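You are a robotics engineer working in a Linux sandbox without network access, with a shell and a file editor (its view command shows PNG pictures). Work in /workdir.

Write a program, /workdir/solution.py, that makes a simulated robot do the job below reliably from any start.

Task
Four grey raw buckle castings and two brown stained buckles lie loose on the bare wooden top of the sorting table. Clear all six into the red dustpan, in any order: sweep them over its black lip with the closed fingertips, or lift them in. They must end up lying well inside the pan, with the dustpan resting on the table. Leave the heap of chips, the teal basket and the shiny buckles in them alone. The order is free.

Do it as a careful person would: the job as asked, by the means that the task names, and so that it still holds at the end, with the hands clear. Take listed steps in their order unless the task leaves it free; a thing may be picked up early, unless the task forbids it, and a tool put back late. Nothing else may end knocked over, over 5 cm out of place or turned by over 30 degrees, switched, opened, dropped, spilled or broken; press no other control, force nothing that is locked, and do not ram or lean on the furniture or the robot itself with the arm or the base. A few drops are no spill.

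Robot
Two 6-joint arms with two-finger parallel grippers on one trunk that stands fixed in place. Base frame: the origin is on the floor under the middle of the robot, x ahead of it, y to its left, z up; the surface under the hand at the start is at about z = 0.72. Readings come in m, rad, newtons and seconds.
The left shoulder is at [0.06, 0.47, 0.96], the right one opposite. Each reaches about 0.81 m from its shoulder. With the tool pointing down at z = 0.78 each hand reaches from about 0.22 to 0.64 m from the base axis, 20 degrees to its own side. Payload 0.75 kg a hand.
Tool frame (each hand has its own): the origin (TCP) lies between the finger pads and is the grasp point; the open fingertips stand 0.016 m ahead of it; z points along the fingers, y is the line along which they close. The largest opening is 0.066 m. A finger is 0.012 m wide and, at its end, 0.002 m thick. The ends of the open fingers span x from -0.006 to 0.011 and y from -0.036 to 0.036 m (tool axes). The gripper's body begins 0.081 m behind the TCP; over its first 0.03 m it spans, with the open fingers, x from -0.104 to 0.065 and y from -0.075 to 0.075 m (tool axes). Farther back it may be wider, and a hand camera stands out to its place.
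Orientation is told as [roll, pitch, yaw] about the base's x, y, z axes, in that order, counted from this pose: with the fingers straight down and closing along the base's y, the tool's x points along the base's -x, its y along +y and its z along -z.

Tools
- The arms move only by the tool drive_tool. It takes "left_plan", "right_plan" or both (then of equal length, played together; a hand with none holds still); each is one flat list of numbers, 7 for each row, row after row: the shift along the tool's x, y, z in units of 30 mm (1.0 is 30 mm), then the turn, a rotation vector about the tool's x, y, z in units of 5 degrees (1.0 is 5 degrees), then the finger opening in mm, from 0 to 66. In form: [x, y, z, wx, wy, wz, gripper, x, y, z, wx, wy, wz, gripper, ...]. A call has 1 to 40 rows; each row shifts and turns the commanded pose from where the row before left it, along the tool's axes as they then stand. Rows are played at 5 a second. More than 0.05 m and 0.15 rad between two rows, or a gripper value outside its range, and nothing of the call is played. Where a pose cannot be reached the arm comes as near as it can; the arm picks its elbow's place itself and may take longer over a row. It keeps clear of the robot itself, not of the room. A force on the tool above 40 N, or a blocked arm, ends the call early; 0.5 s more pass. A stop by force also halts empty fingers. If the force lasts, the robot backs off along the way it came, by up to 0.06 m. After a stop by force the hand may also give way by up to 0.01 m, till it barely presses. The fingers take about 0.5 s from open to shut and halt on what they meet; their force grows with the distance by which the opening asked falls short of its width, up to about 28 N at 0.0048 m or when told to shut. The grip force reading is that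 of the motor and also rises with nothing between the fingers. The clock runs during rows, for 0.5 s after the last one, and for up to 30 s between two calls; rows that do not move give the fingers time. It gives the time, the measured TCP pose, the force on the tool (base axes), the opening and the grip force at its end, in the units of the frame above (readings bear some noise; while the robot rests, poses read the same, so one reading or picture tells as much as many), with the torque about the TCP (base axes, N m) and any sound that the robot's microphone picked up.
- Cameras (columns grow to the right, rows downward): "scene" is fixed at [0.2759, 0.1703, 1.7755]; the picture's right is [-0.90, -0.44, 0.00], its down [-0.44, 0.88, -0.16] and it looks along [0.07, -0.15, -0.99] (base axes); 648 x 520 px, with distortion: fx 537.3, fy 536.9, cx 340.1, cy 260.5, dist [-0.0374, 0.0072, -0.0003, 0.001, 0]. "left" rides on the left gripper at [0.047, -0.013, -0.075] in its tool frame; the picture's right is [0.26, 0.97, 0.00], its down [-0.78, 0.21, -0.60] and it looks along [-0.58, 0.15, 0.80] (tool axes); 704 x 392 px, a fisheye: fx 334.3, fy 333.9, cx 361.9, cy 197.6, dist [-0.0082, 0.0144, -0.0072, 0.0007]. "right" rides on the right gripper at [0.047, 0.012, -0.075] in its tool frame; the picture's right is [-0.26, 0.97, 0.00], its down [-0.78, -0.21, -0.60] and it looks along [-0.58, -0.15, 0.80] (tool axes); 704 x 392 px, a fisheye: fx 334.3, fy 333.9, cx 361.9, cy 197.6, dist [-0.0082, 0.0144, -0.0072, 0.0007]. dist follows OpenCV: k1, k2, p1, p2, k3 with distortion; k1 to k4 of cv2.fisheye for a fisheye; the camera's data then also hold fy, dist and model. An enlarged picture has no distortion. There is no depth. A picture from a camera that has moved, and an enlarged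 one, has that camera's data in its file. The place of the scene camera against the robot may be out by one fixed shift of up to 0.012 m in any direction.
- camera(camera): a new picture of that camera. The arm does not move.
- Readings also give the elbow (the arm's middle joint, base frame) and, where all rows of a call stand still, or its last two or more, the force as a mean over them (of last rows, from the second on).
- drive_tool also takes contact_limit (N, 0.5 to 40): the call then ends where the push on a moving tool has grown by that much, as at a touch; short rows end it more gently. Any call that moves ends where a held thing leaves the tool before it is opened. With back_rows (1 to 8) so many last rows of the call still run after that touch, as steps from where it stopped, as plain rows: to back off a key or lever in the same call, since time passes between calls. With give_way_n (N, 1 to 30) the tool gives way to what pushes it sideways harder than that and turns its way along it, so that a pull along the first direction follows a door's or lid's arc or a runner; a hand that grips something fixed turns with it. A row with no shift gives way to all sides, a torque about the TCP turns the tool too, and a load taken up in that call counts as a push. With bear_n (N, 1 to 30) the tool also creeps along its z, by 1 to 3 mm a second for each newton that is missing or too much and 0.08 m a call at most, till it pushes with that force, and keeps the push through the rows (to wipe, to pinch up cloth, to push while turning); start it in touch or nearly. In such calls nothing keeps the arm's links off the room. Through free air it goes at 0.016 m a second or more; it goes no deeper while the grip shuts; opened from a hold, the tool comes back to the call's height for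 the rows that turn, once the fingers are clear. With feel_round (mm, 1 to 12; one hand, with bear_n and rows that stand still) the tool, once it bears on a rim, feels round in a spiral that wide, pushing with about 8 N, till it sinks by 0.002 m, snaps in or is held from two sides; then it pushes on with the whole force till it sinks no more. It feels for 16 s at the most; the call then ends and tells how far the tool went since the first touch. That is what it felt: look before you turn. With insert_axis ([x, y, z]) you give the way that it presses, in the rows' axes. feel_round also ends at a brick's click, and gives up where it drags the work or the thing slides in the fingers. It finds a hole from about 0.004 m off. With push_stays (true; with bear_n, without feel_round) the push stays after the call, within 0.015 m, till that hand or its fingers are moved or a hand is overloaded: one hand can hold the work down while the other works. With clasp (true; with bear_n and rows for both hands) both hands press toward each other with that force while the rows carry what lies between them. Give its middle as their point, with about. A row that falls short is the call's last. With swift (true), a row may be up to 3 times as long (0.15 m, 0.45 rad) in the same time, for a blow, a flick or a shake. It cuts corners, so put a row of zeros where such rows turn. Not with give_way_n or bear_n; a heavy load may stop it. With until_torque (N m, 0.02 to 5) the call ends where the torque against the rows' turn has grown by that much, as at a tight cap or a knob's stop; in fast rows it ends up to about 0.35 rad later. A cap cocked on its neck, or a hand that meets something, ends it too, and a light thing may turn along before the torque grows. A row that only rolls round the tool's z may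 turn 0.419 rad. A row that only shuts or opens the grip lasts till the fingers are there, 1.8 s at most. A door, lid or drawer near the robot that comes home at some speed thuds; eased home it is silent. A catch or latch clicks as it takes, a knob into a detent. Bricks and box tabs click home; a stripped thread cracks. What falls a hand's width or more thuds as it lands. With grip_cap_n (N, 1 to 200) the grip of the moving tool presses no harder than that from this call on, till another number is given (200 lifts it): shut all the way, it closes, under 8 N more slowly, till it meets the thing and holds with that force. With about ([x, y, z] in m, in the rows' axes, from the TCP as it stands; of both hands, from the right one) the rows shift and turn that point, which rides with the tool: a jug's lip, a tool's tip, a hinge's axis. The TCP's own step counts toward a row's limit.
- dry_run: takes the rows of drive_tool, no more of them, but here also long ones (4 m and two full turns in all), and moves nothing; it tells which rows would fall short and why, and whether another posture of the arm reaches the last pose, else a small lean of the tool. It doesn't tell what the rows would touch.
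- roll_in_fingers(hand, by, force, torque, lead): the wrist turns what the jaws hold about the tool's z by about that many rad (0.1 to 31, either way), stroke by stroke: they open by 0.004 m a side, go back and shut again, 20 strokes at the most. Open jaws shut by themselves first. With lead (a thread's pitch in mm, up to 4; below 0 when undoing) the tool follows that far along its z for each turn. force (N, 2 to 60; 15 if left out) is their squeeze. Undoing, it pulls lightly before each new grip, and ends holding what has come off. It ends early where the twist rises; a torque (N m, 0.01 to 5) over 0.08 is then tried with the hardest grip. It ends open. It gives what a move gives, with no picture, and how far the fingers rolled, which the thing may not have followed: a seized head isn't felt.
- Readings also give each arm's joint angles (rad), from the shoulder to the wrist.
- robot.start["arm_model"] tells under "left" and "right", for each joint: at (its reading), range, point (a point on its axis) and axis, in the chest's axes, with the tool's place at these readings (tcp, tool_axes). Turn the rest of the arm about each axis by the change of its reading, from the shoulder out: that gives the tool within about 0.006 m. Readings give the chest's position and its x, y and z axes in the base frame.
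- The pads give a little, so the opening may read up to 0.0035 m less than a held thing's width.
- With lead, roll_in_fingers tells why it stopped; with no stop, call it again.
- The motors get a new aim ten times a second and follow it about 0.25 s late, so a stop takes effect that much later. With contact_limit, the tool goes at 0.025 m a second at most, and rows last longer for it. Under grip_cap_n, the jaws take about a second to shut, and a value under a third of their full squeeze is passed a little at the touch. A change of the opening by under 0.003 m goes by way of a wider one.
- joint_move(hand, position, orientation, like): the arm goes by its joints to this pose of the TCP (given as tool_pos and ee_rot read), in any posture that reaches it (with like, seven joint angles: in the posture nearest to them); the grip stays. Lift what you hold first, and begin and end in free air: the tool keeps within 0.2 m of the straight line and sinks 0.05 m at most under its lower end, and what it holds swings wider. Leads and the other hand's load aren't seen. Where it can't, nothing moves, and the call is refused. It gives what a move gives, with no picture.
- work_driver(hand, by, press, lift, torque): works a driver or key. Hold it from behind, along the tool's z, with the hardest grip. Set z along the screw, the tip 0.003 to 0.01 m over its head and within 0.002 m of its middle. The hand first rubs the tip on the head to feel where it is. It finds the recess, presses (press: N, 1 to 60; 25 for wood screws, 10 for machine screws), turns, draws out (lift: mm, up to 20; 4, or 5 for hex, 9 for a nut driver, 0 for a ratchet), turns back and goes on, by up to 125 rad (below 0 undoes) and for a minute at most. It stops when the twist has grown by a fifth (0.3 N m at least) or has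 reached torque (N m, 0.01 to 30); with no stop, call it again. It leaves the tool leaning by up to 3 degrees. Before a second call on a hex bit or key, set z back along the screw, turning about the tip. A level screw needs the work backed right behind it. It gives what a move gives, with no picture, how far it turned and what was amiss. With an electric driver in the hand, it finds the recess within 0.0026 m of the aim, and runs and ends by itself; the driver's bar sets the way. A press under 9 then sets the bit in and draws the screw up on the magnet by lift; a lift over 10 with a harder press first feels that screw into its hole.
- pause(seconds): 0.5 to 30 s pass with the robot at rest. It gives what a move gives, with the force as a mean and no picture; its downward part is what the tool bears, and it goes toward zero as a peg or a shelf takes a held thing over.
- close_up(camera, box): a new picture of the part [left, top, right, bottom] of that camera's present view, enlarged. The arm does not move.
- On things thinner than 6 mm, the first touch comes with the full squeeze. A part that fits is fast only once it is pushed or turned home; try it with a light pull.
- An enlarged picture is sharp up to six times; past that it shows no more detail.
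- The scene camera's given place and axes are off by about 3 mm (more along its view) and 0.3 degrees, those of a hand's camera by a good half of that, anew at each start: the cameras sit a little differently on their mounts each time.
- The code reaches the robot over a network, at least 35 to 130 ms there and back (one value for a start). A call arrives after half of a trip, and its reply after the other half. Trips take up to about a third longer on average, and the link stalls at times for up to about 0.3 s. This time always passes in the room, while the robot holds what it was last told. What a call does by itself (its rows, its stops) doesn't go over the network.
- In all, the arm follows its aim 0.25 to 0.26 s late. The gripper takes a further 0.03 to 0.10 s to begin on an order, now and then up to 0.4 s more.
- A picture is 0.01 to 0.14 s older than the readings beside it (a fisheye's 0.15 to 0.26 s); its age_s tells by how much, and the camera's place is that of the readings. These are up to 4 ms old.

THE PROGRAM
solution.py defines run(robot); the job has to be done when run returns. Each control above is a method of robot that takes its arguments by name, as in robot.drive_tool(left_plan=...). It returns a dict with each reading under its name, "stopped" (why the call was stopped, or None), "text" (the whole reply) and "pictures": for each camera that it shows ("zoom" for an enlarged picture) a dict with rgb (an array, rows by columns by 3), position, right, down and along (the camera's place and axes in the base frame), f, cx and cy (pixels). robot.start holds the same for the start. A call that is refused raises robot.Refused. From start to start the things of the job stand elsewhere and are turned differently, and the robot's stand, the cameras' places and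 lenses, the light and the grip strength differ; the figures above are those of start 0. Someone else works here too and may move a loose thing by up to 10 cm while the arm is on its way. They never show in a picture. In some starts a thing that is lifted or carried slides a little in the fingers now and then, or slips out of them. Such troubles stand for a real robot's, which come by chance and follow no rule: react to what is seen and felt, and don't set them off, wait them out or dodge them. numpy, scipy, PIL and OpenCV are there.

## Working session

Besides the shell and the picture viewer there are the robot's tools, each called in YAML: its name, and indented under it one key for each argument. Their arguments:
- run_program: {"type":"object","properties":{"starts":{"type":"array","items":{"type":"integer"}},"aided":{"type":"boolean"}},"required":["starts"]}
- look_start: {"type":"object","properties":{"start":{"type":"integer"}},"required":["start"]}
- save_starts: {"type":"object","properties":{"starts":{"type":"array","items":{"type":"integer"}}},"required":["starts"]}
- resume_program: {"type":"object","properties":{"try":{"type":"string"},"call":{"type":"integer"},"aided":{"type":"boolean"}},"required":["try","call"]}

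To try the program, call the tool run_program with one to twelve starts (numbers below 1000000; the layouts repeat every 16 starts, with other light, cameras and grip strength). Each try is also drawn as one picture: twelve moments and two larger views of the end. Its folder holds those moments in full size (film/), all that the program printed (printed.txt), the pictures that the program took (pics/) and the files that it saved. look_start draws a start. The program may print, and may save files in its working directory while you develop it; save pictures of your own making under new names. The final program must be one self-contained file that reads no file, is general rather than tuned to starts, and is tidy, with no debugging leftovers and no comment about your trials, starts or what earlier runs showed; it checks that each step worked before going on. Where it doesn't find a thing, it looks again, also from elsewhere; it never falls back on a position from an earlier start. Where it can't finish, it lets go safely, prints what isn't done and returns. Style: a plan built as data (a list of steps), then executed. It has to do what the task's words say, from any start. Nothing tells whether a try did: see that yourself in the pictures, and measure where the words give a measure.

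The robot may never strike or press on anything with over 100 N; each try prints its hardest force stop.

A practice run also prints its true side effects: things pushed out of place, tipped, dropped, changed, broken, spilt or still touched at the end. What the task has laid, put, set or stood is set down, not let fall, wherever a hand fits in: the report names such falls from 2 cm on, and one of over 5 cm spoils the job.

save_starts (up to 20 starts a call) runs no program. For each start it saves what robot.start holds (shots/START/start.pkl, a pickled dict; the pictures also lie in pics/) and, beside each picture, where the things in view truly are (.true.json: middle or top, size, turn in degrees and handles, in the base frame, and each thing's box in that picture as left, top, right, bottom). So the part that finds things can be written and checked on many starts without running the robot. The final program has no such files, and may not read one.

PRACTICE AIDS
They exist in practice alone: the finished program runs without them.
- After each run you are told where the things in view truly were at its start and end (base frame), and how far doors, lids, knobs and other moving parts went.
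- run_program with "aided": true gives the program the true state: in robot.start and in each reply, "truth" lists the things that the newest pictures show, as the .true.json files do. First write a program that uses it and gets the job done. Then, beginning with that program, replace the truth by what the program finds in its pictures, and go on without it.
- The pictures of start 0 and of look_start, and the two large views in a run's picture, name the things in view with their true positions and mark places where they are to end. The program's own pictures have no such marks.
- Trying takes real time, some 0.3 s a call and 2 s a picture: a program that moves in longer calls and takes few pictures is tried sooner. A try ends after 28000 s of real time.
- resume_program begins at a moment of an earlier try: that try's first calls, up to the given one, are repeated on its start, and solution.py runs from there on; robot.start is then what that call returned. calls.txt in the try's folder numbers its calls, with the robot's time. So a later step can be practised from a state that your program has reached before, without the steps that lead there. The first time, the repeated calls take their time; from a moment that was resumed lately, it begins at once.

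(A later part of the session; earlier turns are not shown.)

```bash
cd /workdir; python3 -c "
import pickle, numpy as np, cv2
ims=[]
for i in [1,3,6,9]:
    s=pickle.load(open(f'shots/{i}/start.pkl','rb'))
    ims.append(np.hstack([s['pictures'][c]['rgb'][:,:,::-1] for c in ['left','right']]))
cv2.imwrite('view/h.png',np.vstack(ims[:3]))
for i in range(16):
    s=pickle.load(open(f'shots/{i}/start.pkl','rb'))
    out=[]
    for c in ['scene','left','right']:
        p=s['pictures'][c]; out.append((p['rgb'].shape[:2],p['f'],p['cx'],p['cy'],p['model']))
    print(i,out)
from scipy.spatial.transform import Rotation as Rot
for i in range(16):
    s=pickle.load(open(f'shots/{i}/start.pkl','rb'))
    o=[]
    for c in ['left','right']:
        p=s['pictures'][c]
        R=Rot.from_euler('xyz',s[c+'_ee_rot']).as_matrix()@np.diag([-1,1,-1])
        o+=[np.round(R.T@(p['position']-np.array(s[c+'_tool_pos'])),4),np.round(R.T@p['along'],3)]
    print(i,*o)
"
```

```text
0 [((520, 648), 537.3, 340.1, 260.5, 'radial'), ((392, 704), 334.3, 361.9, 197.6, 'fisheye'), ((392, 704), 334.3, 361.9, 197.6, 'fisheye')]
1 [((520, 648), 598.8, 340.1, 260.5, 'radial'), ((392, 704), 334.3, 361.9, 197.6, 'fisheye'), ((392, 704), 334.3, 361.9, 197.6, 'fisheye')]
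2 [((520, 648), 615.5, 340.1, 260.5, 'radial'), ((392, 704), 334.3, 361.9, 197.6, 'fisheye'), ((392, 704), 334.3, 361.9, 197.6, 'fisheye')]
3 [((520, 648), 696.9, 340.1, 260.5, 'radial'), ((392, 704), 334.3, 361.9, 197.6, 'fisheye'), ((392, 704), 334.3, 361.9, 197.6, 'fisheye')]
4 [((520, 648), 614.4, 340.1, 260.5, 'radial'), ((392, 704), 334.3, 361.9, 197.6, 'fisheye'), ((392, 704), 334.3, 361.9, 197.6, 'fisheye')]
5 [((520, 648), 538.3, 340.1, 260.5, 'radial'), ((392, 704), 334.3, 361.9, 197.6, 'fisheye'), ((392, 704), 334.3, 361.9, 197.6, 'fisheye')]
6 [((520, 648), 572.2, 340.1, 260.5, 'radial'), ((392, 704), 334.3, 361.9, 197.6, 'fisheye'), ((392, 704), 334.3, 361.9, 197.6, 'fisheye')]
7 [((520, 648), 520.7, 340.1, 260.5, 'radial'), ((392, 704), 334.3, 361.9, 197.6, 'fisheye'), ((392, 704), 334.3, 361.9, 197.6, 'fisheye')]
8 [((520, 648), 599.4, 340.1, 260.5, 'radial'), ((392, 704), 334.3, 361.9, 197.6, 'fisheye'), ((392, 704), 334.3, 361.9, 197.6, 'fisheye')]
9 [((520, 648), 493.9, 340.1, 260.5, 'radial'), ((392, 704), 334.3, 361.9, 197.6, 'fisheye'), ((392, 704), 334.3, 361.9, 197.6, 'fisheye')]
10 [((520, 648), 696.9, 340.1, 260.5, 'radial'), ((392, 704), 334.3, 361.9, 197.6, 'fisheye'), ((392, 704), 334.3, 361.9, 197.6, 'fisheye')]
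11 [((520, 648), 696.9, 340.1, 260.5, 'radial'), ((392, 704), 334.3, 361.9, 197.6, 'fisheye'), ((392, 704), 334.3, 361.9, 197.6, 'fisheye')]
12 [((520, 648), 696.9, 340.1, 260.5, 'radial'), ((392, 704), 334.3, 361.9, 197.6, 'fisheye'), ((392, 704), 334.3, 361.9, 197.6, 'fisheye')]
13 [((520, 648), 678.2, 340.1, 260.5, 'radial'), ((392, 704), 334.3, 361.9, 197.6, 'fisheye'), ((392, 704), 334.3, 361.9, 197.6, 'fisheye')]
14 [((520, 648), 696.9, 340.1, 260.5, 'radial'), ((392, 704), 334.3, 361.9, 197.6, 'fisheye'), ((392, 704), 334.3, 361.9, 197.6, 'fisheye')]
15 [((520, 648), 460.4, 340.1, 260.5, 'radial'), ((392, 704), 334.3, 361.9, 197.6, 'fisheye'), ((392, 704), 334.3, 361.9, 197.6, 'fisheye')]
0 [ 0.0463 -0.0129 -0.0761] [-0.576  0.155  0.802] [ 0.0471  0.0131 -0.0753] [-0.577 -0.151  0.803]
1 [ 0.0473 -0.0117 -0.0764] [-0.577  0.15   0.803] [ 0.0476  0.0126 -0.0757] [-0.577 -0.154  0.802]
2 [ 0.0478 -0.0128 -0.0759] [-0.579  0.153  0.801] [ 0.0468  0.0122 -0.0754] [-0.578 -0.152  0.802]
3 [ 0.0478 -0.0128 -0.0762] [-0.577  0.152  0.803] [ 0.0469  0.0122 -0.0754] [-0.575 -0.153  0.803]
4 [ 0.0472 -0.0134 -0.0761] [-0.577  0.154  0.802] [ 0.0472  0.0128 -0.0754] [-0.577 -0.153  0.803]
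5 [ 0.0465 -0.0127 -0.0762] [-0.576  0.152  0.803] [ 0.0475  0.013  -0.0752] [-0.577 -0.154  0.802]
6 [ 0.0472 -0.0126 -0.0759] [-0.575  0.152  0.804] [ 0.047   0.0124 -0.0756] [-0.577 -0.153  0.803]
7 [ 0.0469 -0.0116 -0.0762] [-0.576  0.152  0.803] [ 0.0473  0.0126 -0.0756] [-0.576 -0.153  0.803]
8 [ 0.0475 -0.0121 -0.0761] [-0.577  0.154  0.802] [ 0.0471  0.0122 -0.0753] [-0.578 -0.15   0.802]
9 [ 0.0478 -0.012  -0.0762] [-0.578  0.151  0.802] [ 0.0472  0.0121 -0.0751] [-0.577 -0.153  0.802]
10 [ 0.0467 -0.013  -0.076 ] [-0.577  0.152  0.803] [ 0.0471  0.0127 -0.0757] [-0.577 -0.154  0.802]
11 [ 0.047  -0.0129 -0.076 ] [-0.578  0.152  0.802] [ 0.0471  0.0127 -0.0755] [-0.578 -0.154  0.802]
12 [ 0.0472 -0.0119 -0.0764] [-0.578  0.151  0.802] [ 0.0474  0.0123 -0.0755] [-0.578 -0.154  0.802]
13 [ 0.0474 -0.0122 -0.076 ] [-0.579  0.154  0.801] [ 0.0472  0.0124 -0.075 ] [-0.579 -0.153  0.801]
14 [ 0.0466 -0.0124 -0.0766] [-0.576  0.152  0.803] [ 0.0472  0.0127 -0.0755] [-0.576 -0.154  0.803]
15 [ 0.0472 -0.0129 -0.0759] [-0.577  0.154  0.802] [ 0.0472  0.0124 -0.0752] [-0.579 -0.151  0.801]
```

View /workdir/view/h.png

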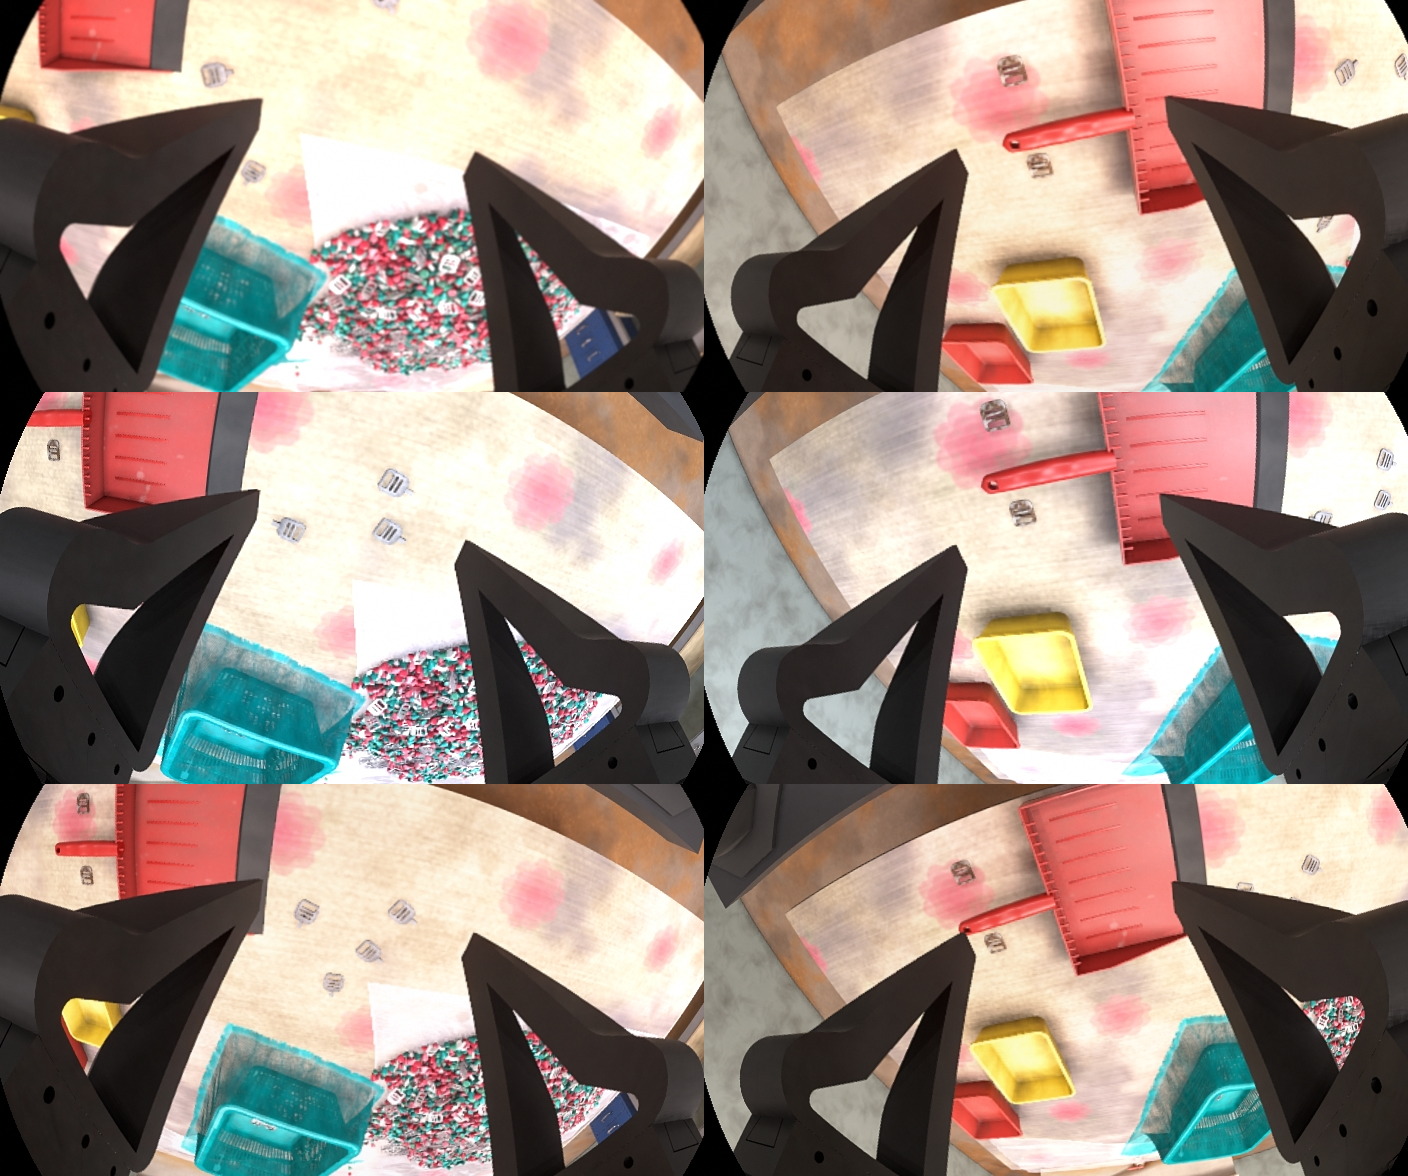

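```bash
cd /workdir; mkdir -p dev; cat > dev/probe_lib.py <<'EOF'
import pickle, time
import numpy as np
from scipy.spatial.transform import Rotation as Rot
np.set_printoptions(precision=4, suppress=True, linewidth=170)
R0 = np.diag([-1.0, 1.0, -1.0])
LOG = []
def rot_of(rpy): return Rot.from_euler('xyz', rpy).as_matrix() @ R0
def rpy_of(R): return Rot.from_matrix(R @ R0).as_euler('xyz')
class Arm:
    def __init__(s, robot, side):
        s.robot, s.side = robot, side
        s.p = np.array(robot.start[side + '_tool_pos']); s.R = rot_of(robot.start[side + '_ee_rot']); s.g = 66.0
        s.last = robot.start
    def rows(s, p, R, g=None, step=0.04, n=None, hold=0):
        g = s.g if g is None else g
        rv = Rot.from_matrix(s.R.T @ R).as_rotvec()
        n = n or int(max(1, np.ceil(np.linalg.norm(p - s.p) / step), np.ceil(np.linalg.norm(rv) / 0.14)))
        out = []; d = (p - s.p) / n; Rk = s.R
        for k in range(n):
            out += list(Rk.T @ d / 0.03) + list(rv / n / np.radians(5)) + [g]
            Rk = Rk @ Rot.from_rotvec(rv / n).as_matrix()
        out += [0, 0, 0, 0, 0, 0, g] * hold
        s.p, s.R, s.g = np.array(p, float), R, g
        return [float(v) for v in out]
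    def go(s, p, R=None, g=None, step=0.04, n=None, hold=0, tag='', **kw):
        R = s.R if R is None else R
        r = s.robot.drive_tool(**{s.side + '_plan': s.rows(np.array(p, float), R, g, step, n, hold)}, **kw)
        s.note(r, tag); return r
    def note(s, r, tag=''):
        s.last = r; k = s.side
        mp = np.array(r[k + '_tool_pos']); mR = rot_of(r[k + '_ee_rot'])
        print(f"{r['time_s']:6.1f} {k[0]} {tag:10s} pos {mp} err_mm {np.round((mp - s.p) * 1000, 1)} rerr {np.round(np.degrees(Rot.from_matrix(mR @ s.R.T).as_rotvec()), 1)} F {r[k + '_wrist_force']} op {r[k + '_opening']} gf {r[k + '_gripper_force']} {r['stopped'] or ''} {list(r.get('pictures', {}))}")
        LOG.append((tag, k, s.p.copy(), s.R.copy(), r))
def snap(robot, cam, tag, box=None):
    r = robot.camera(camera=cam) if box is None else robot.close_up(camera=cam, box=[int(b) for b in box])
    LOG.append((tag, cam, box, None, r)); return r
def save(): pickle.dump(LOG, open('log.pkl', 'wb'))
EOF
cat > dev/p1.py <<'EOF'
def run(robot):
    L, Rr = Arm(robot, 'left'), Arm(robot, 'right')
    things = robot.start['truth']; print(things)
    for k in range(3): L.go(L.p, tag='zero')
    print(L.last['text']); print(list(L.last))
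    L.go([0.25, 0.66, 1.02], rot_of([0,0,0]), tag='park'); Rr.go([0.25, -0.62, 1.02], rot_of([0,0,0]), tag='park')
    for k in range(2): L.go(L.p, tag='zero')
    r = snap(robot, 'scene', 'scene'); print(r['text']); print(list(r))
    r = snap(robot, 'scene', 'zoom', [100, 220, 320, 400]); print(r['text'])
    print({c: {k: (v.shape if k == 'rgb' else v) for k, v in p.items()} for c, p in r['pictures'].items()})
    snap(robot, 'left', 'parkl'); snap(robot, 'right', 'parkr')
    t = np.array([0.499, 0.342, 0.72])
    for h in [0.25, 0.15, 0.10, 0.06]:
        L.go(t + [0, 0, h], tag=f'h{h}', hold=2)
        snap(robot, 'left', f'h{h}')
    r = snap(robot, 'left', 'zoomh', [230, 0, 500, 200])
    print({c: {k: (v.shape if k == 'rgb' else v) for k, v in p.items()} for c, p in r['pictures'].items()})
    for h in [0.045, 0.04, 0.035, 0.03, 0.026, 0.022, 0.018, 0.014, 0.010, 0.006]:
        L.go(t + [0, 0, h], tag=f'h{h}', hold=2, g=55)
    snap(robot, 'left', 'touch')
    L.go(L.p, g=0, tag='close')
    snap(robot, 'left', 'closed')
    L.go(t + [0, 0, 0.045], tag='lift', step=0.01, hold=2)
    snap(robot, 'left', 'lifted')
    L.go(t + [0, 0, 0.025], tag='down', step=0.01, hold=2)
    L.go(L.p, g=50, tag='open')
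    L.go(t + [0, 0, 0.06], tag='up', hold=2)
    r = L.go(t + [0, 0, 0.0], tag='contact', step=0.004, contact_limit=3); print(r['text'])
    L.go(L.p, tag='zero', hold=2)
    L.go(L.p + [0, 0, 0.1], tag='up', hold=2)
    save()
EOF
cat dev/probe_lib.py dev/p1.py > solution.py
```

```text
(no output)
```

run_program:
  starts: [0]
  aided: true

```text
start 0: the program ran to its end; ended at 43 s after 41 calls; force stops 0; side effects: none; picture: runs/002_start0/film.png
truly, at the start (base frame, m): raw buckle casting middle [0.452, 0.216, 0.722], turned -165.0 degrees; dustpan middle [0.38, -0.008, 0.752], turned 90.0 degrees; raw buckle casting middle [0.499, 0.342, 0.722], turned 61.0 degrees; raw buckle casting middle [0.596, 0.158, 0.722], turned -80.0 degrees; raw buckle casting middle [0.636, 0.265, 0.722], turned -53.0 degrees; stained buckle middle [0.44, -0.16, 0.722], turned 90.0 degrees; stained buckle middle [0.32, -0.16, 0.722], turned 90.0 degrees; buckle middle [0.694, 0.551, 0.744], turned -135.0 degrees
truly, at the end (base frame, m): raw buckle casting middle [0.452, 0.216, 0.722], turned -165.0 degrees; dustpan middle [0.38, -0.008, 0.752], turned 90.0 degrees; raw buckle casting middle [0.5, 0.347, 0.722], turned 65.0 degrees; raw buckle casting middle [0.596, 0.158, 0.722], turned -80.0 degrees; raw buckle casting middle [0.636, 0.265, 0.722], turned -53.0 degrees; stained buckle middle [0.44, -0.16, 0.722], turned 90.0 degrees; stained buckle middle [0.32, -0.16, 0.722], turned 90.0 degrees; buckle middle [0.694, 0.551, 0.744], turned -135.0 degrees; buckle middle [0.74, 0.497, 0.745], turned 27.0 degrees; buckle middle [0.737, 0.555, 0.754], turned -91.0 degrees; buckle middle [0.692, 0.6, 0.751], turned -82.0 degrees;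 buckle middle [0.802, 0.446, 0.739], turned 61.0 degrees; buckle middle [0.795, 0.496, 0.745], turned 53.0 degrees; buckle middle [0.653, 0.647, 0.74], turned -94.0 degrees; buckle middle [0.789, 0.543, 0.752], turned -28.0 degrees; buckle middle [0.701, 0.649, 0.762], turned 66.0 degrees
-0.3  0.1] F [-5.6, 1.7, 5.3] op 0.0549 gf 0.1  []
  29.4 l h0.01      pos [0.501  0.3419 0.7374] err_mm [ 2.  -0.1  7.4] rerr [-0.1 -0.3  0.1] F [-8.3, 2.8, 9.3] op 0.0552 gf 0.3  []
  30.6 l h0.006     pos [0.5012 0.3419 0.7373] err_mm [ 2.2 -0.1 11.3] rerr [-0.1 -0.4  0.3] F [-10.3, 3.3, 16.6] op 0.0553 gf 0.8  []
  32.2 l close      pos [0.5033 0.3472 0.7369] err_mm [ 4.3  5.2 10.9] rerr [ 0.2 -0.6  0.5] F [-6.0, 4.1, 17.5] op 0.0357 gf 28.4  []
  34.1 l lift       pos [0.4963 0.3436 0.7533] err_mm [ -2.7   1.6 -11.7] rerr [ 0.4  1.1 -0. ] F [15.8, -4.3, -10.4] op 0.0357 gf 27.6  []
  35.9 l down       pos [0.502  0.3419 0.7516] err_mm [ 3.  -0.1  6.6] rerr [ 0.  -0.6  0. ] F [-3.2, 1.1, 5.7] op 0.0357 gf 28.2  []
  36.9 l open       pos [0.5022 0.3419 0.7514] err_mm [ 3.2 -0.1  6.4] rerr [-0.1 -0.6 -0. ] F [-0.2, 0.2, 5.4] op 0.0497 gf 0.0  []
  38.1 l up         pos [0.4956 0.3437 0.768 ] err_mm [ -3.4   1.7 -12. ] rerr [ 0.5  1.2 -0. ] F [9.9, -3.1, -9.0] op 0.0497 gf 0.1  []
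  39.7 l contact    pos [0.4998 0.3424 0.7681] err_mm [ 0.8  0.4 48.1] rerr [0.1 0.  0. ] F [1.3, -0.3, -1.1] op 0.0497 gf 0.1 stopped in row 5 (left hand): the force on the tool changed by as much as was asked; the commanded pose now lies on the row's line, as far along as the tool got []
time_s: 39.7
left_tool_pos: [0.4998, 0.3424, 0.7681]
left_ee_rot: [0.002, 0.0, 0.0]
left_wrist_force: [1.3, -0.3, -1.1]
left_ft_torque: [-0.09, -0.31, -0.01]
left_opening: 0.0497
left_gripper_force: 0.1
left_joint angles: [0.283, 0.653, 0.0, 1.621, -0.002, 0.867, 0.284]
left_elbow: [0.28, 0.4033, 1.1645]
right_tool_pos: [0.2473, -0.6186, 1.0161]
right_ee_rot: [0.024, -0.007, -0.004]
right_wrist_force: [-2.7, 2.1, -2.3]
right_ft_torque: [-0.18, -0.15, -0.02]
right_opening: 0.0662
right_gripper_force: 0.0
right_joint angles: [-0.691, -0.379, 0.0, 2.1, 0.023, 1.429, -0.691]
right_elbow: [0.0181, -0.435, 1.2613]
left joints allow a turn about the tool's z of: [3.316, -2.793]
chest position: [-0.0003, 0.0001, 0.96]
chest axes: [[1.0, 0.0, 0.0], [0.0, 1.0, 0.0], [0.0, 0.0, 1.0]]
stopped in row 5 (left hand): the force on the tool changed by as much as was asked; the commanded pose now lies on the row's line, as far along as the tool got
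  40.9 l zero       pos [0.4997 0.3424 0.7681] err_mm [ 0.7  0.4 48.1] rerr [0.1 0.  0. ] F [-0.1, -0.4, -0.5] op 0.0497 gf 0.1  []
  42.5 l up         pos [0.4949 0.3436 0.8535] err_mm [-4.1  1.6 33.5] rerr [ 0.7  1.9 -0. ] F [-1.0, 0.2, -9.5] op 0.0497 gf 0.0  []
```

```bash
cd /workdir; ls runs/002_start0 runs/002_start0/*/; grep -v '^left_\|^right_\|^chest' runs/002_start0/printed.txt | cut -c1-420 | head -40 | tail -39; cat runs/002_start0/calls.txt | cut -c1-150 | head -12
```

```text
runs/002_start0:
calls.txt
film
film.png
log.pkl
pics
printed.txt
solution.py

runs/002_start0/film/:
00_0s.png
01_8s.png
02_8s.png
03_10s.png
04_15s.png
05_21s.png
06_21s.png
07_27s.png
08_32s.png
09_38s.png
10_38s.png
11_43s.png

runs/002_start0/pics/:
000_left.json
000_left.png
000_right.json
000_right.png
000_scene.json
000_scene.png
009_scene.json
009_scene.png
010_zoom.json
010_zoom.png
011_left.json
011_left.png
012_right.json
012_right.png
014_left.json
014_left.png
017_left.json
017_left.png
019_left.json
019_left.png
021_left.json
021_left.png
022_zoom.json
022_zoom.png
035_left.json
035_left.png
038_left.json
038_left.png
040_left.json
040_left.png
   0.8 l zero       pos [0.4431 0.3734 1.06  ] err_mm [ 0.4 -0.1 -0.1] rerr [-0.  -0.1 -0. ] F [8.1, -2.5, 6.6] op 0.0661 gf 0.0  []
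   1.6 l zero       pos [0.4431 0.3735 1.0599] err_mm [ 0.4  0.  -0.2] rerr [-0.  -0.1 -0. ] F [6.8, -0.8, 4.9] op 0.0661 gf 0.1  []
   2.4 l zero       pos [0.443  0.3735 1.0598] err_mm [ 0.3  0.  -0.3] rerr [-0.  -0.1 -0. ] F [5.8, -0.8, 4.4] op 0.0661 gf 0.1  []
time_s: 2.4
left joints allow a turn about the tool's z of: [3.316, -2.793]
['stopped', 'text', 'time_s', 'left_tool_pos', 'left_ee_rot', 'left_wrist_force', 'left_mean force', 'left_ft_torque', 'left_opening', 'left_gripper_force', 'left_joint angles', 'left_elbow', 'right_tool_pos', 'right_ee_rot', 'right_wrist_force', 'right_mean force', 'right_ft_torque', 'right_opening', 'right_gripper_force', 'right_joint angles', 'right_elbow', "left joints allow a turn about the tool's z of", 'chest 
   4.8 l park       pos [0.2525 0.6586 1.0198] err_mm [ 2.5 -1.4 -0.2] rerr [-0.4 -0.6 -0. ] F [0.7, 1.8, 6.3] op 0.0661 gf 0.0  []
   8.2 r park       pos [ 0.2456 -0.615   1.0144] err_mm [-4.4  5.  -5.6] rerr [ 1.4 -0.1  0.1] F [-6.6, 5.0, -4.5] op 0.0662 gf 0.0  []
   9.1 l zero       pos [0.2515 0.6595 1.0192] err_mm [ 1.5 -0.5 -0.8] rerr [-0.5 -0.6  0.2] F [0.5, -0.3, 3.1] op 0.0661 gf 0.1  []
   9.9 l zero       pos [0.2515 0.6595 1.0191] err_mm [ 1.5 -0.5 -0.9] rerr [-0.6 -0.6  0.2] F [0.5, -1.1, 3.3] op 0.0661 gf 0.0  []
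taken
['stopped', 'text', 'taken', 'truth', 'pictures']
2.85 times; it has an f, cx and cy of its own
{'zoom': {'position': array([0.2759, 0.1703, 1.7755]), 'right': array([-0.8958, -0.4445,  0.    ]), 'down': array([-0.4385,  0.8837, -0.1635]), 'along': array([ 0.0727, -0.1465, -0.9865]), 'f': 1533.9, 'cx': 699.2, 'cy': 116.6, 'age_s': 0.107, 'rgb': (520, 648, 3)}}
  13.6 l h0.25      pos [0.4982 0.3431 0.9727] err_mm [-0.8  1.1  2.7] rerr [-0.1 -0.3  0.1] F [-18.6, 5.1, -5.3] op 0.0661 gf 0.0  []
  15.3 l h0.15      pos [0.501  0.3423 0.8787] err_mm [2.  0.3 8.7] rerr [-0.2 -0.7  0.1] F [2.3, 0.0, 5.9] op 0.0661 gf 0.0  []
  16.8 l h0.1       pos [0.5022 0.3415 0.8272] err_mm [ 3.2 -0.5  7.2] rerr [-0.2 -0.7  0.1] F [4.1, 0.6, 5.7] op 0.0661 gf 0.0  []
  18.1 l h0.06      pos [0.5038 0.3413 0.7892] err_mm [ 4.8 -0.7  9.2] rerr [-0.2 -0.7  0.1] F [3.9, -0.9, 5.6] op 0.0661 gf 0.1  []
{'zoom': {'position': array([0.456 , 0.3285, 0.8648]), 'right': array([-0.2599,  0.9656, -0.0053]), 'down': array([0.7674, 0.2098, 0.6059]), 'along': array([ 0.5862,  0.1535, -0.7955]), 'f': 715.6, 'cx': 342.6, 'cy': 607.8, 'age_s': 0.181, 'rgb': (704, 704, 3)}}
  19.6 l h0.045     pos [0.5033 0.3408 0.7735] err_mm [ 4.3 -1.2  8.5] rerr [-0.2 -0.8  0.1] F [3.3, -1.0, 5.5] op 0.0549 gf 0.0  []
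  20.8 l h0.04      pos [0.5027 0.3409 0.767 ] err_mm [ 3.7 -1.1  7. ] rerr [-0.1 -0.6  0.2] F [0.3, 0.0, 5.4] op 0.0549 gf 0.0  []
  22.1 l h0.035     pos [0.5027 0.3409 0.7621] err_mm [ 3.7 -1.1  7.1] rerr [-0.1 -0.6  0.1] F [-1.1, 0.1, 5.7] op 0.0549 gf 0.1  []
  23.3 l h0.03      pos [0.5025 0.3413 0.7566] err_mm [ 3.5 -0.7  6.6] rerr [-0.1 -0.6  0.1] F [-1.0, -0.5, 5.1] op 0.0549 gf 0.1  []
  24.5 l h0.026     pos [0.5019 0.3415 0.7525] err_mm [ 2.9 -0.5  6.5] rerr [-0.1 -0.4  0.1] F [-4.2, 0.0, 5.6] op 0.0549 gf 0.1  []
  25.7 l h0.022     pos [0.5021 0.3417 0.7486] err_mm [ 3.1 -0.3  6.6] rerr [-0.1 -0.5  0.1] F [-2.0, -0.3, 5.6] op 0.0549 gf 0.1  []
  26.9 l h0.018     pos [0.5015 0.3419 0.7442] err_mm [ 2.5 -0.1  6.2] rerr [-0.1 -0.4  0.1] F [-5.6, 1.3, 5.9] op 0.0549 gf 0.1  []
  28.1 l h0.014     pos [0.501  0.3418 0.7395] err_mm [ 2.  -0.2  5.5] rerr [-0.1 -0.3  0.1] F [-5.6, 1.7, 5.3] op 0.0549 gf 0.1  []
  29.4 l h0.01      pos [0.501  0.3419 0.7374] err_mm [ 2.  -0.1  7.4] rerr [-0.1 -0.3  0.1] F [-8.3, 2.8, 9.3] op 0.0552 gf 0.3  []
  30.6 l h0.006     pos [0.5012 0.3419 0.7373] err_mm [ 2.2 -0.1 11.3] rerr [-0.1 -0.4  0.3] F [-10.3, 3.3, 16.6] op 0.0553 gf 0.8  []
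  32.2 l close      pos [0.5033 0.3472 0.7369] err_mm [ 4.3  5.2 10.9] rerr [ 0.2 -0.6  0.5] F [-6.0, 4.1, 17.5] op 0.0357 gf 28.4  []
  34.1 l lift       pos [0.4963 0.3436 0.7533] err_mm [ -2.7   1.6 -11.7] rerr [ 0.4  1.1 -0. ] F [15.8, -4.3, -10.4] op 0.0357 gf 27.6  []
  35.9 l down       pos [0.502  0.3419 0.7516] err_mm [ 3.  -0.1  6.6] rerr [ 0.  -0.6  0. ] F [-3.2, 1.1, 5.7] op 0.0357 gf 28.2  []
  36.9 l open       pos [0.5022 0.3419 0.7514] err_mm [ 3.2 -0.1  6.4] rerr [-0.1 -0.6 -0. ] F [-0.2, 0.2, 5.4] op 0.0497 gf 0.0  []
  38.1 l up         pos [0.4956 0.3437 0.768 ] err_mm [ -3.4   1.7 -12. ] rerr [ 0.5  1.2 -0. ] F [9.9, -3.1, -9.0] op 0.0497 gf 0.1  []
  39.7 l contact    pos [0.4998 0.3424 0.7681] err_mm [ 0.8  0.4 48.1] rerr [0.1 0.  0. ] F [1.3, -0.3, -1.1] op 0.0497 gf 0.1 stopped in row 5 (left hand): the force on the tool changed by as much as was asked; the commanded pose now lies on the row's line, as far along as the tool got []
time_s: 39.7
left joints allow a turn about the tool's z of: [3.316, -2.793]
stopped in row 5 (left hand): the force on the tool changed by as much as was asked; the commanded pose now lies on the row's line, as far along as the tool got
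  40.9 l zero       pos [0.4997 0.3424 0.7681] err_mm [ 0.7  0.4 48.1] rerr [0.1 0.  0. ] F [-0.1, -0.4, -0.5] op 0.0497 gf 0.1  []
1 0.8 s drive_tool
2 1.6 s drive_tool
3 2.4 s drive_tool
4 4.8 s drive_tool
5 8.2 s drive_tool
6 9.1 s drive_tool
7 9.9 s drive_tool
8 10.0 s camera
9 10.1 s close_up
10 10.2 s camera
11 10.3 s camera
12 13.6 s drive_tool
```

View /workdir/runs/002_start0/film.png

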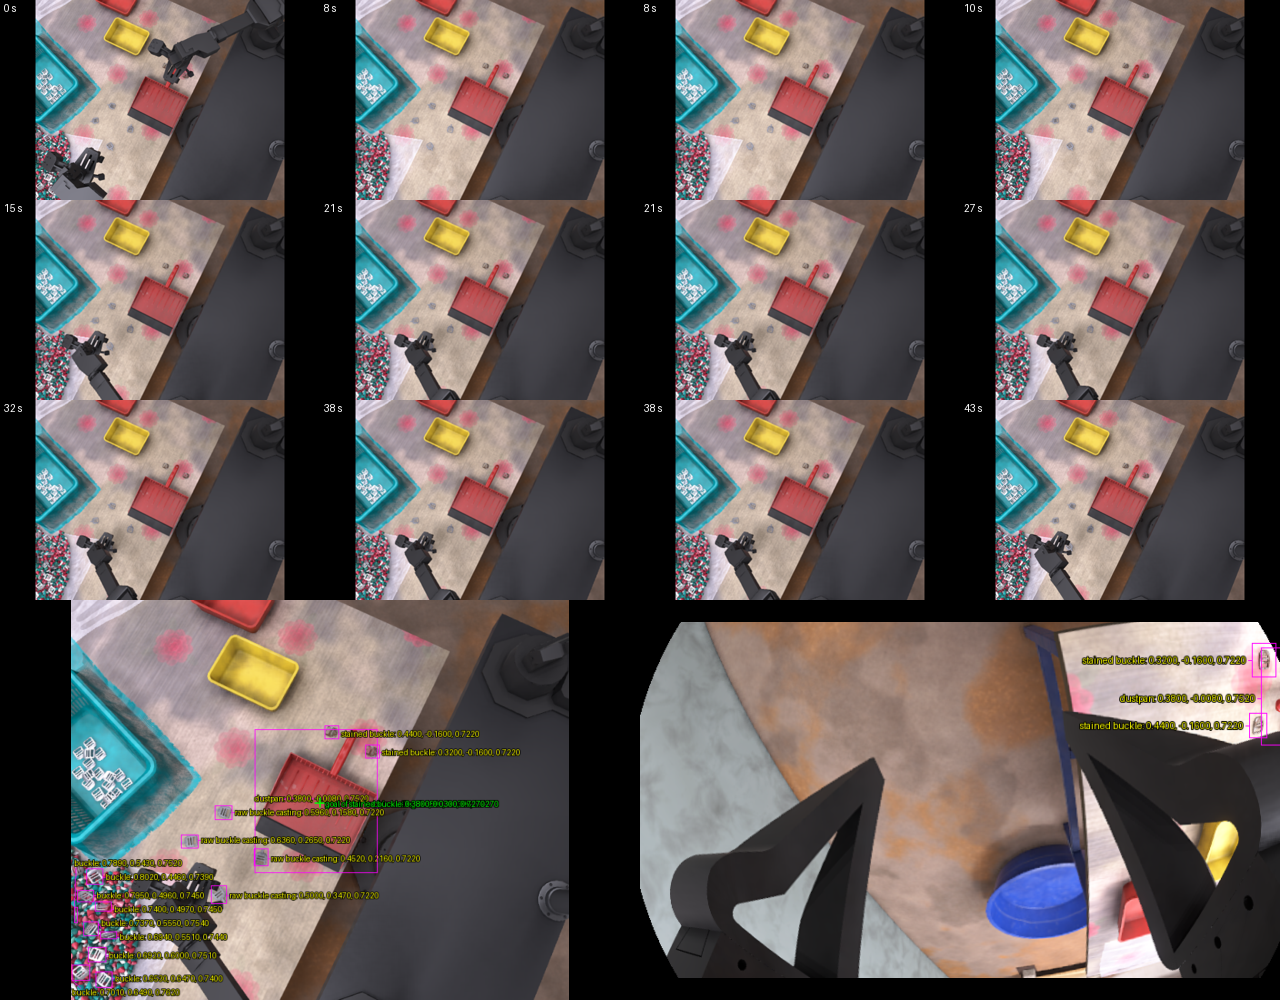

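```bash
cd /workdir/runs/002_start0/pics; python3 -c "
import cv2, numpy as np
r=lambda n: cv2.imread(n+'.png')
a=np.hstack([r('009_scene'),r('010_zoom')])
cv2.imwrite('/workdir/view/a.png',a)
b=np.vstack([np.hstack([r('017_left'),r('019_left')]),np.hstack([r('021_left'),r('035_left')]),np.hstack([r('038_left'),r('040_left')])])
cv2.imwrite('/workdir/view/b.png',b)
"; ls
```

```text
000_left.json
000_left.png
000_right.json
000_right.png
000_scene.json
000_scene.png
009_scene.json
009_scene.png
010_zoom.json
010_zoom.png
011_left.json
011_left.png
012_right.json
012_right.png
014_left.json
014_left.png
017_left.json
017_left.png
019_left.json
019_left.png
021_left.json
021_left.png
022_zoom.json
022_zoom.png
035_left.json
035_left.png
038_left.json
038_left.png
040_left.json
040_left.png
```

View /workdir/view/a.png

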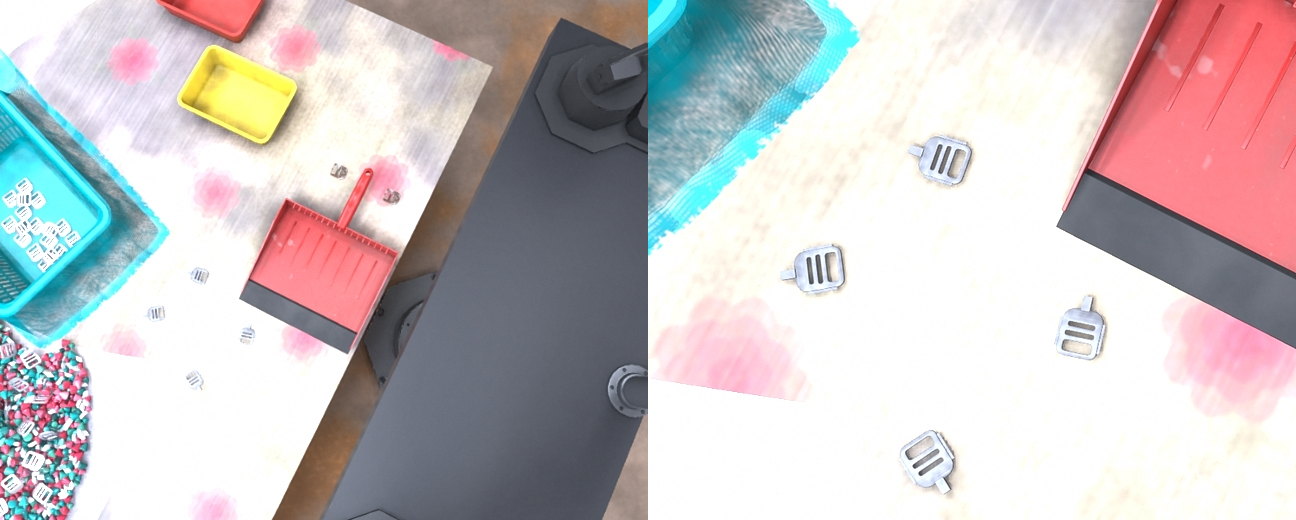

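View /workdir/view/b.png

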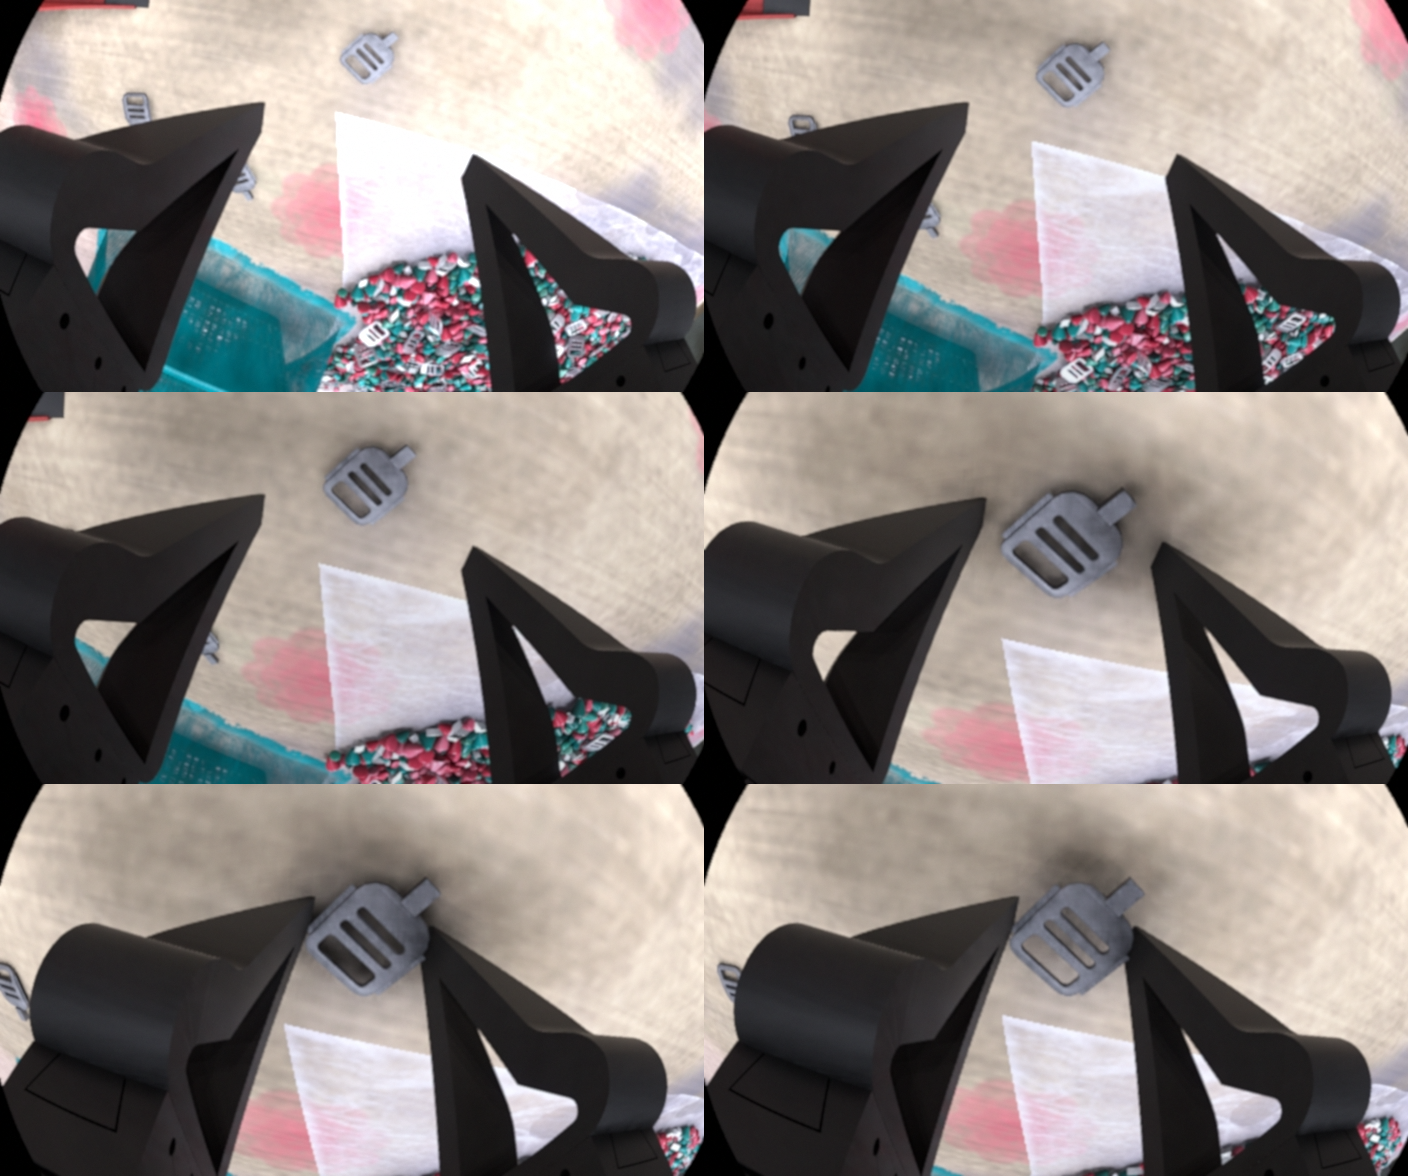

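View /workdir/runs/002_start0/pics/022_zoom.png

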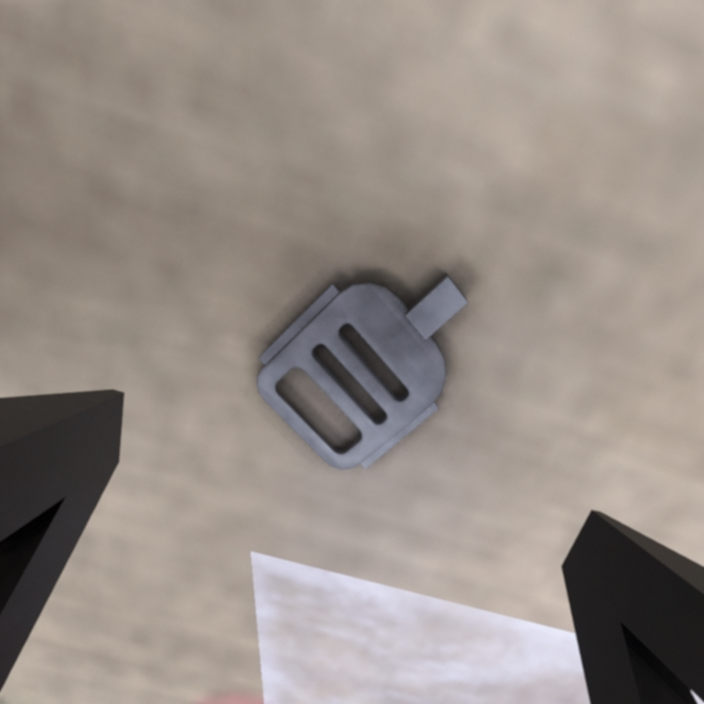

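```bash
cd /workdir; cat > dev/geo.py <<'EOF'
import numpy as np, cv2, pickle, json
from scipy.spatial.transform import Rotation as Rot
from scipy.optimize import least_squares
np.set_printoptions(precision=4, suppress=True, linewidth=170)
R0 = np.diag([-1.0, 1.0, -1.0])
def rot_of(rpy): return Rot.from_euler('xyz', rpy).as_matrix() @ R0
def axes(p): return Rot.from_matrix(np.array([p['right'], p['down'], p['along']]).T).as_matrix()
def proj(p, X, pos=None, R=None):
    pos = p['position'] if pos is None else pos; R = axes(p) if R is None else R
    c = (np.asarray(X) - pos) @ R
    x, y, z = c[..., 0], c[..., 1], c[..., 2]
    m = p.get('model')
    if m == 'fisheye':
        r = np.hypot(x, y) + 1e-12; t = np.arctan2(r, z); k = p['dist']; t2 = t * t
        s = t * (1 + t2 * (k[0] + t2 * (k[1] + t2 * (k[2] + t2 * k[3])))) / r
        u, v = x * s, y * s
    else:
        u, v = x / z, y / z
        if m == 'radial':
            k1, k2, p1, p2, k3 = p['dist']; r2 = u * u + v * v; s = 1 + r2 * (k1 + r2 * (k2 + r2 * k3))
            u, v = u * s + 2 * p1 * u * v + p2 * (r2 + 2 * u * u), v * s + p1 * (r2 + 2 * v * v) + 2 * p2 * u * v
    return np.stack([p['f'] * u + p['cx'], p.get('fy', p['f']) * v + p['cy']], -1)
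def corners(t):
    s = np.array(t['size']) / 2; R = Rot.from_euler('z', t['yaw'], degrees=True).as_matrix()
    return np.array([[a, b, c] for a in (-1, 1) for b in (-1, 1) for c in (-1, 1)]) * s @ R.T + t['centre']
def pnp(p, things):
    things = [t for t in things if 'box' in t and t['name'] in ('raw buckle casting', 'stained buckle')]
    def res(x):
        out = []
        for t in things:
            q = proj(p, corners(t), p['position'] + x[:3], Rot.from_rotvec(x[3:]).as_matrix() @ axes(p))
            b = np.array(t['box'], float)
            out += list((q.min(0) + q.max(0)) / 2 - (b[:2] + b[2:]) / 2)
            out += list(0.3 * ((q.max(0) - q.min(0)) - (b[2:] - b[:2])))
        return np.array(out)
    r = least_squares(res, np.zeros(6))
    return r.x, np.sqrt(np.mean(res(np.zeros(6)) ** 2)), np.sqrt(np.mean(r.fun ** 2)), len(things)
EOF
python3 -c "
import sys; sys.path.insert(0,'dev')
from geo import *
for i in range(8):
    s=pickle.load(open(f'shots/{i}/start.pkl','rb'))
    for c in ['scene','left','right']:
        x,e0,e1,n=pnp(s['pictures'][c],json.load(open(f'shots/{i}/pics/000_{c}.true.json'))['things'])
        print(i,c,np.round(x[:3]*1000,1),np.round(np.degrees(x[3:]),1),round(e0,1),round(e1,2),n)
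L=pickle.load(open('runs/002_start0/log.pkl','rb'))
for tag,k,a,b,r in L:
    if r.get('pictures') and k=='left' and 'left' in r['pictures']:
        x,e0,e1,n=pnp(r['pictures']['left'],r['truth']); print(tag,np.round(x[:3]*1000,1),np.round(np.degrees(x[3:]),1),round(e0,1),round(e1,2),n)
"
```

```text
0 scene [-57.7 -14.3  -3. ] [ 0.2 -3.   0.3] 2.5 1.0 6
0 left [ 0.7 -9.3 15. ] [-0.7  1.3  2.2] 6.9 2.65 6
0 right [ 8.1  5.1 -0.3] [-1.6 -1.4 -3.1] 10.2 0.98 4
1 scene [35.7 38.7 -2.1] [-1.8  1.5  0.3] 2.6 1.13 6
1 left [-9.3  0.  -6.2] [ 0.8 -1.9  1.8] 5.2 2.02 5
1 right [8.6 0.9 6.7] [-0.9  1.6  2.4] 5.3 1.08 5
2 scene [-21.5 -19.9 -12.9] [ 1.  -1.2  0.2] 1.6 0.82 6
2 left [19.  -3.7  9.1] [2.5 1.7 0.6] 7.1 2.25 6
2 right [14.2 13.   8.7] [-0.6 -1.3  0.2] 9.1 0.78 5
3 scene [-100.   -58.9  -22.9] [ 2.3 -3.9 -0.2] 2.6 1.35 6
3 left [  8.  -19.6  19. ] [3.1 2.9 2. ] 5.0 2.53 5
3 right [-8.6 -5.4 -9.3] [-2.2 -3.7  3.7] 8.3 1.15 5
4 scene [-20.6  -3.5   6. ] [ 0.2 -0.9 -0.3] 1.6 0.85 6
4 left [  7.9 -10.7   1.3] [ 2.6 -0.6  2.4] 8.2 1.76 6
4 right [-4.1  0.2  8.9] [ 1.7  2.4 -1.9] 8.3 2.34 5
5 scene [ -4.4 -23.1 -10.5] [ 0.9 -0.1  0. ] 2.1 0.97 6
5 left [15.4  6.1  2.5] [-1.9  5.1 -1.4] 10.2 1.77 6
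5 right [10.2  2.9  6.4] [-0.5  2.1  0.8] 2.3 0.78 5
6 scene [-14.4 -43.3   5.8] [ 2.2 -0.6 -0.4] 1.7 1.04 6
6 left [ 12.8 -18.7  19.6] [ 1.8  4.  -1.6] 7.0 1.59 6
6 right [ -98.6  -75.6 -106.2] [  7.8 -19.3   3. ] 6.9 1.59 4
7 scene [-16.3   3.3  -4. ] [-0.  -1.   0.1] 1.1 0.56 6
7 left [  3.2 -17.2  12.3] [ 0.6 -0.4  0.9] 7.1 3.1 6
7 right [-12.    0.6  -5. ] [-0.5 -3.9  0.7] 4.6 1.41 4
parkl [0. 0. 0.] [0. 0. 0.] nan nan 0
h0.25 [0. 0. 0.] [0. 0. 0.] nan nan 0
h0.15 [0. 0. 0.] [0. 0. 0.] nan nan 0
h0.1 [0. 0. 0.] [0. 0. 0.] nan nan 0
h0.06 [0. 0. 0.] [0. 0. 0.] nan nan 0
touch [0. 0. 0.] [0. 0. 0.] nan nan 0
closed [0. 0. 0.] [0. 0. 0.] nan nan 0
lifted [0. 0. 0.] [0. 0. 0.] nan nan 0
numpy/_core/fromnumeric.py:3860: RuntimeWarning: Mean of empty slice.
  return _methods._mean(a, axis=axis, dtype=dtype,
numpy/_core/_methods.py:144: RuntimeWarning: invalid value encountered in scalar divide
  ret = ret.dtype.type(ret / rcount)
```

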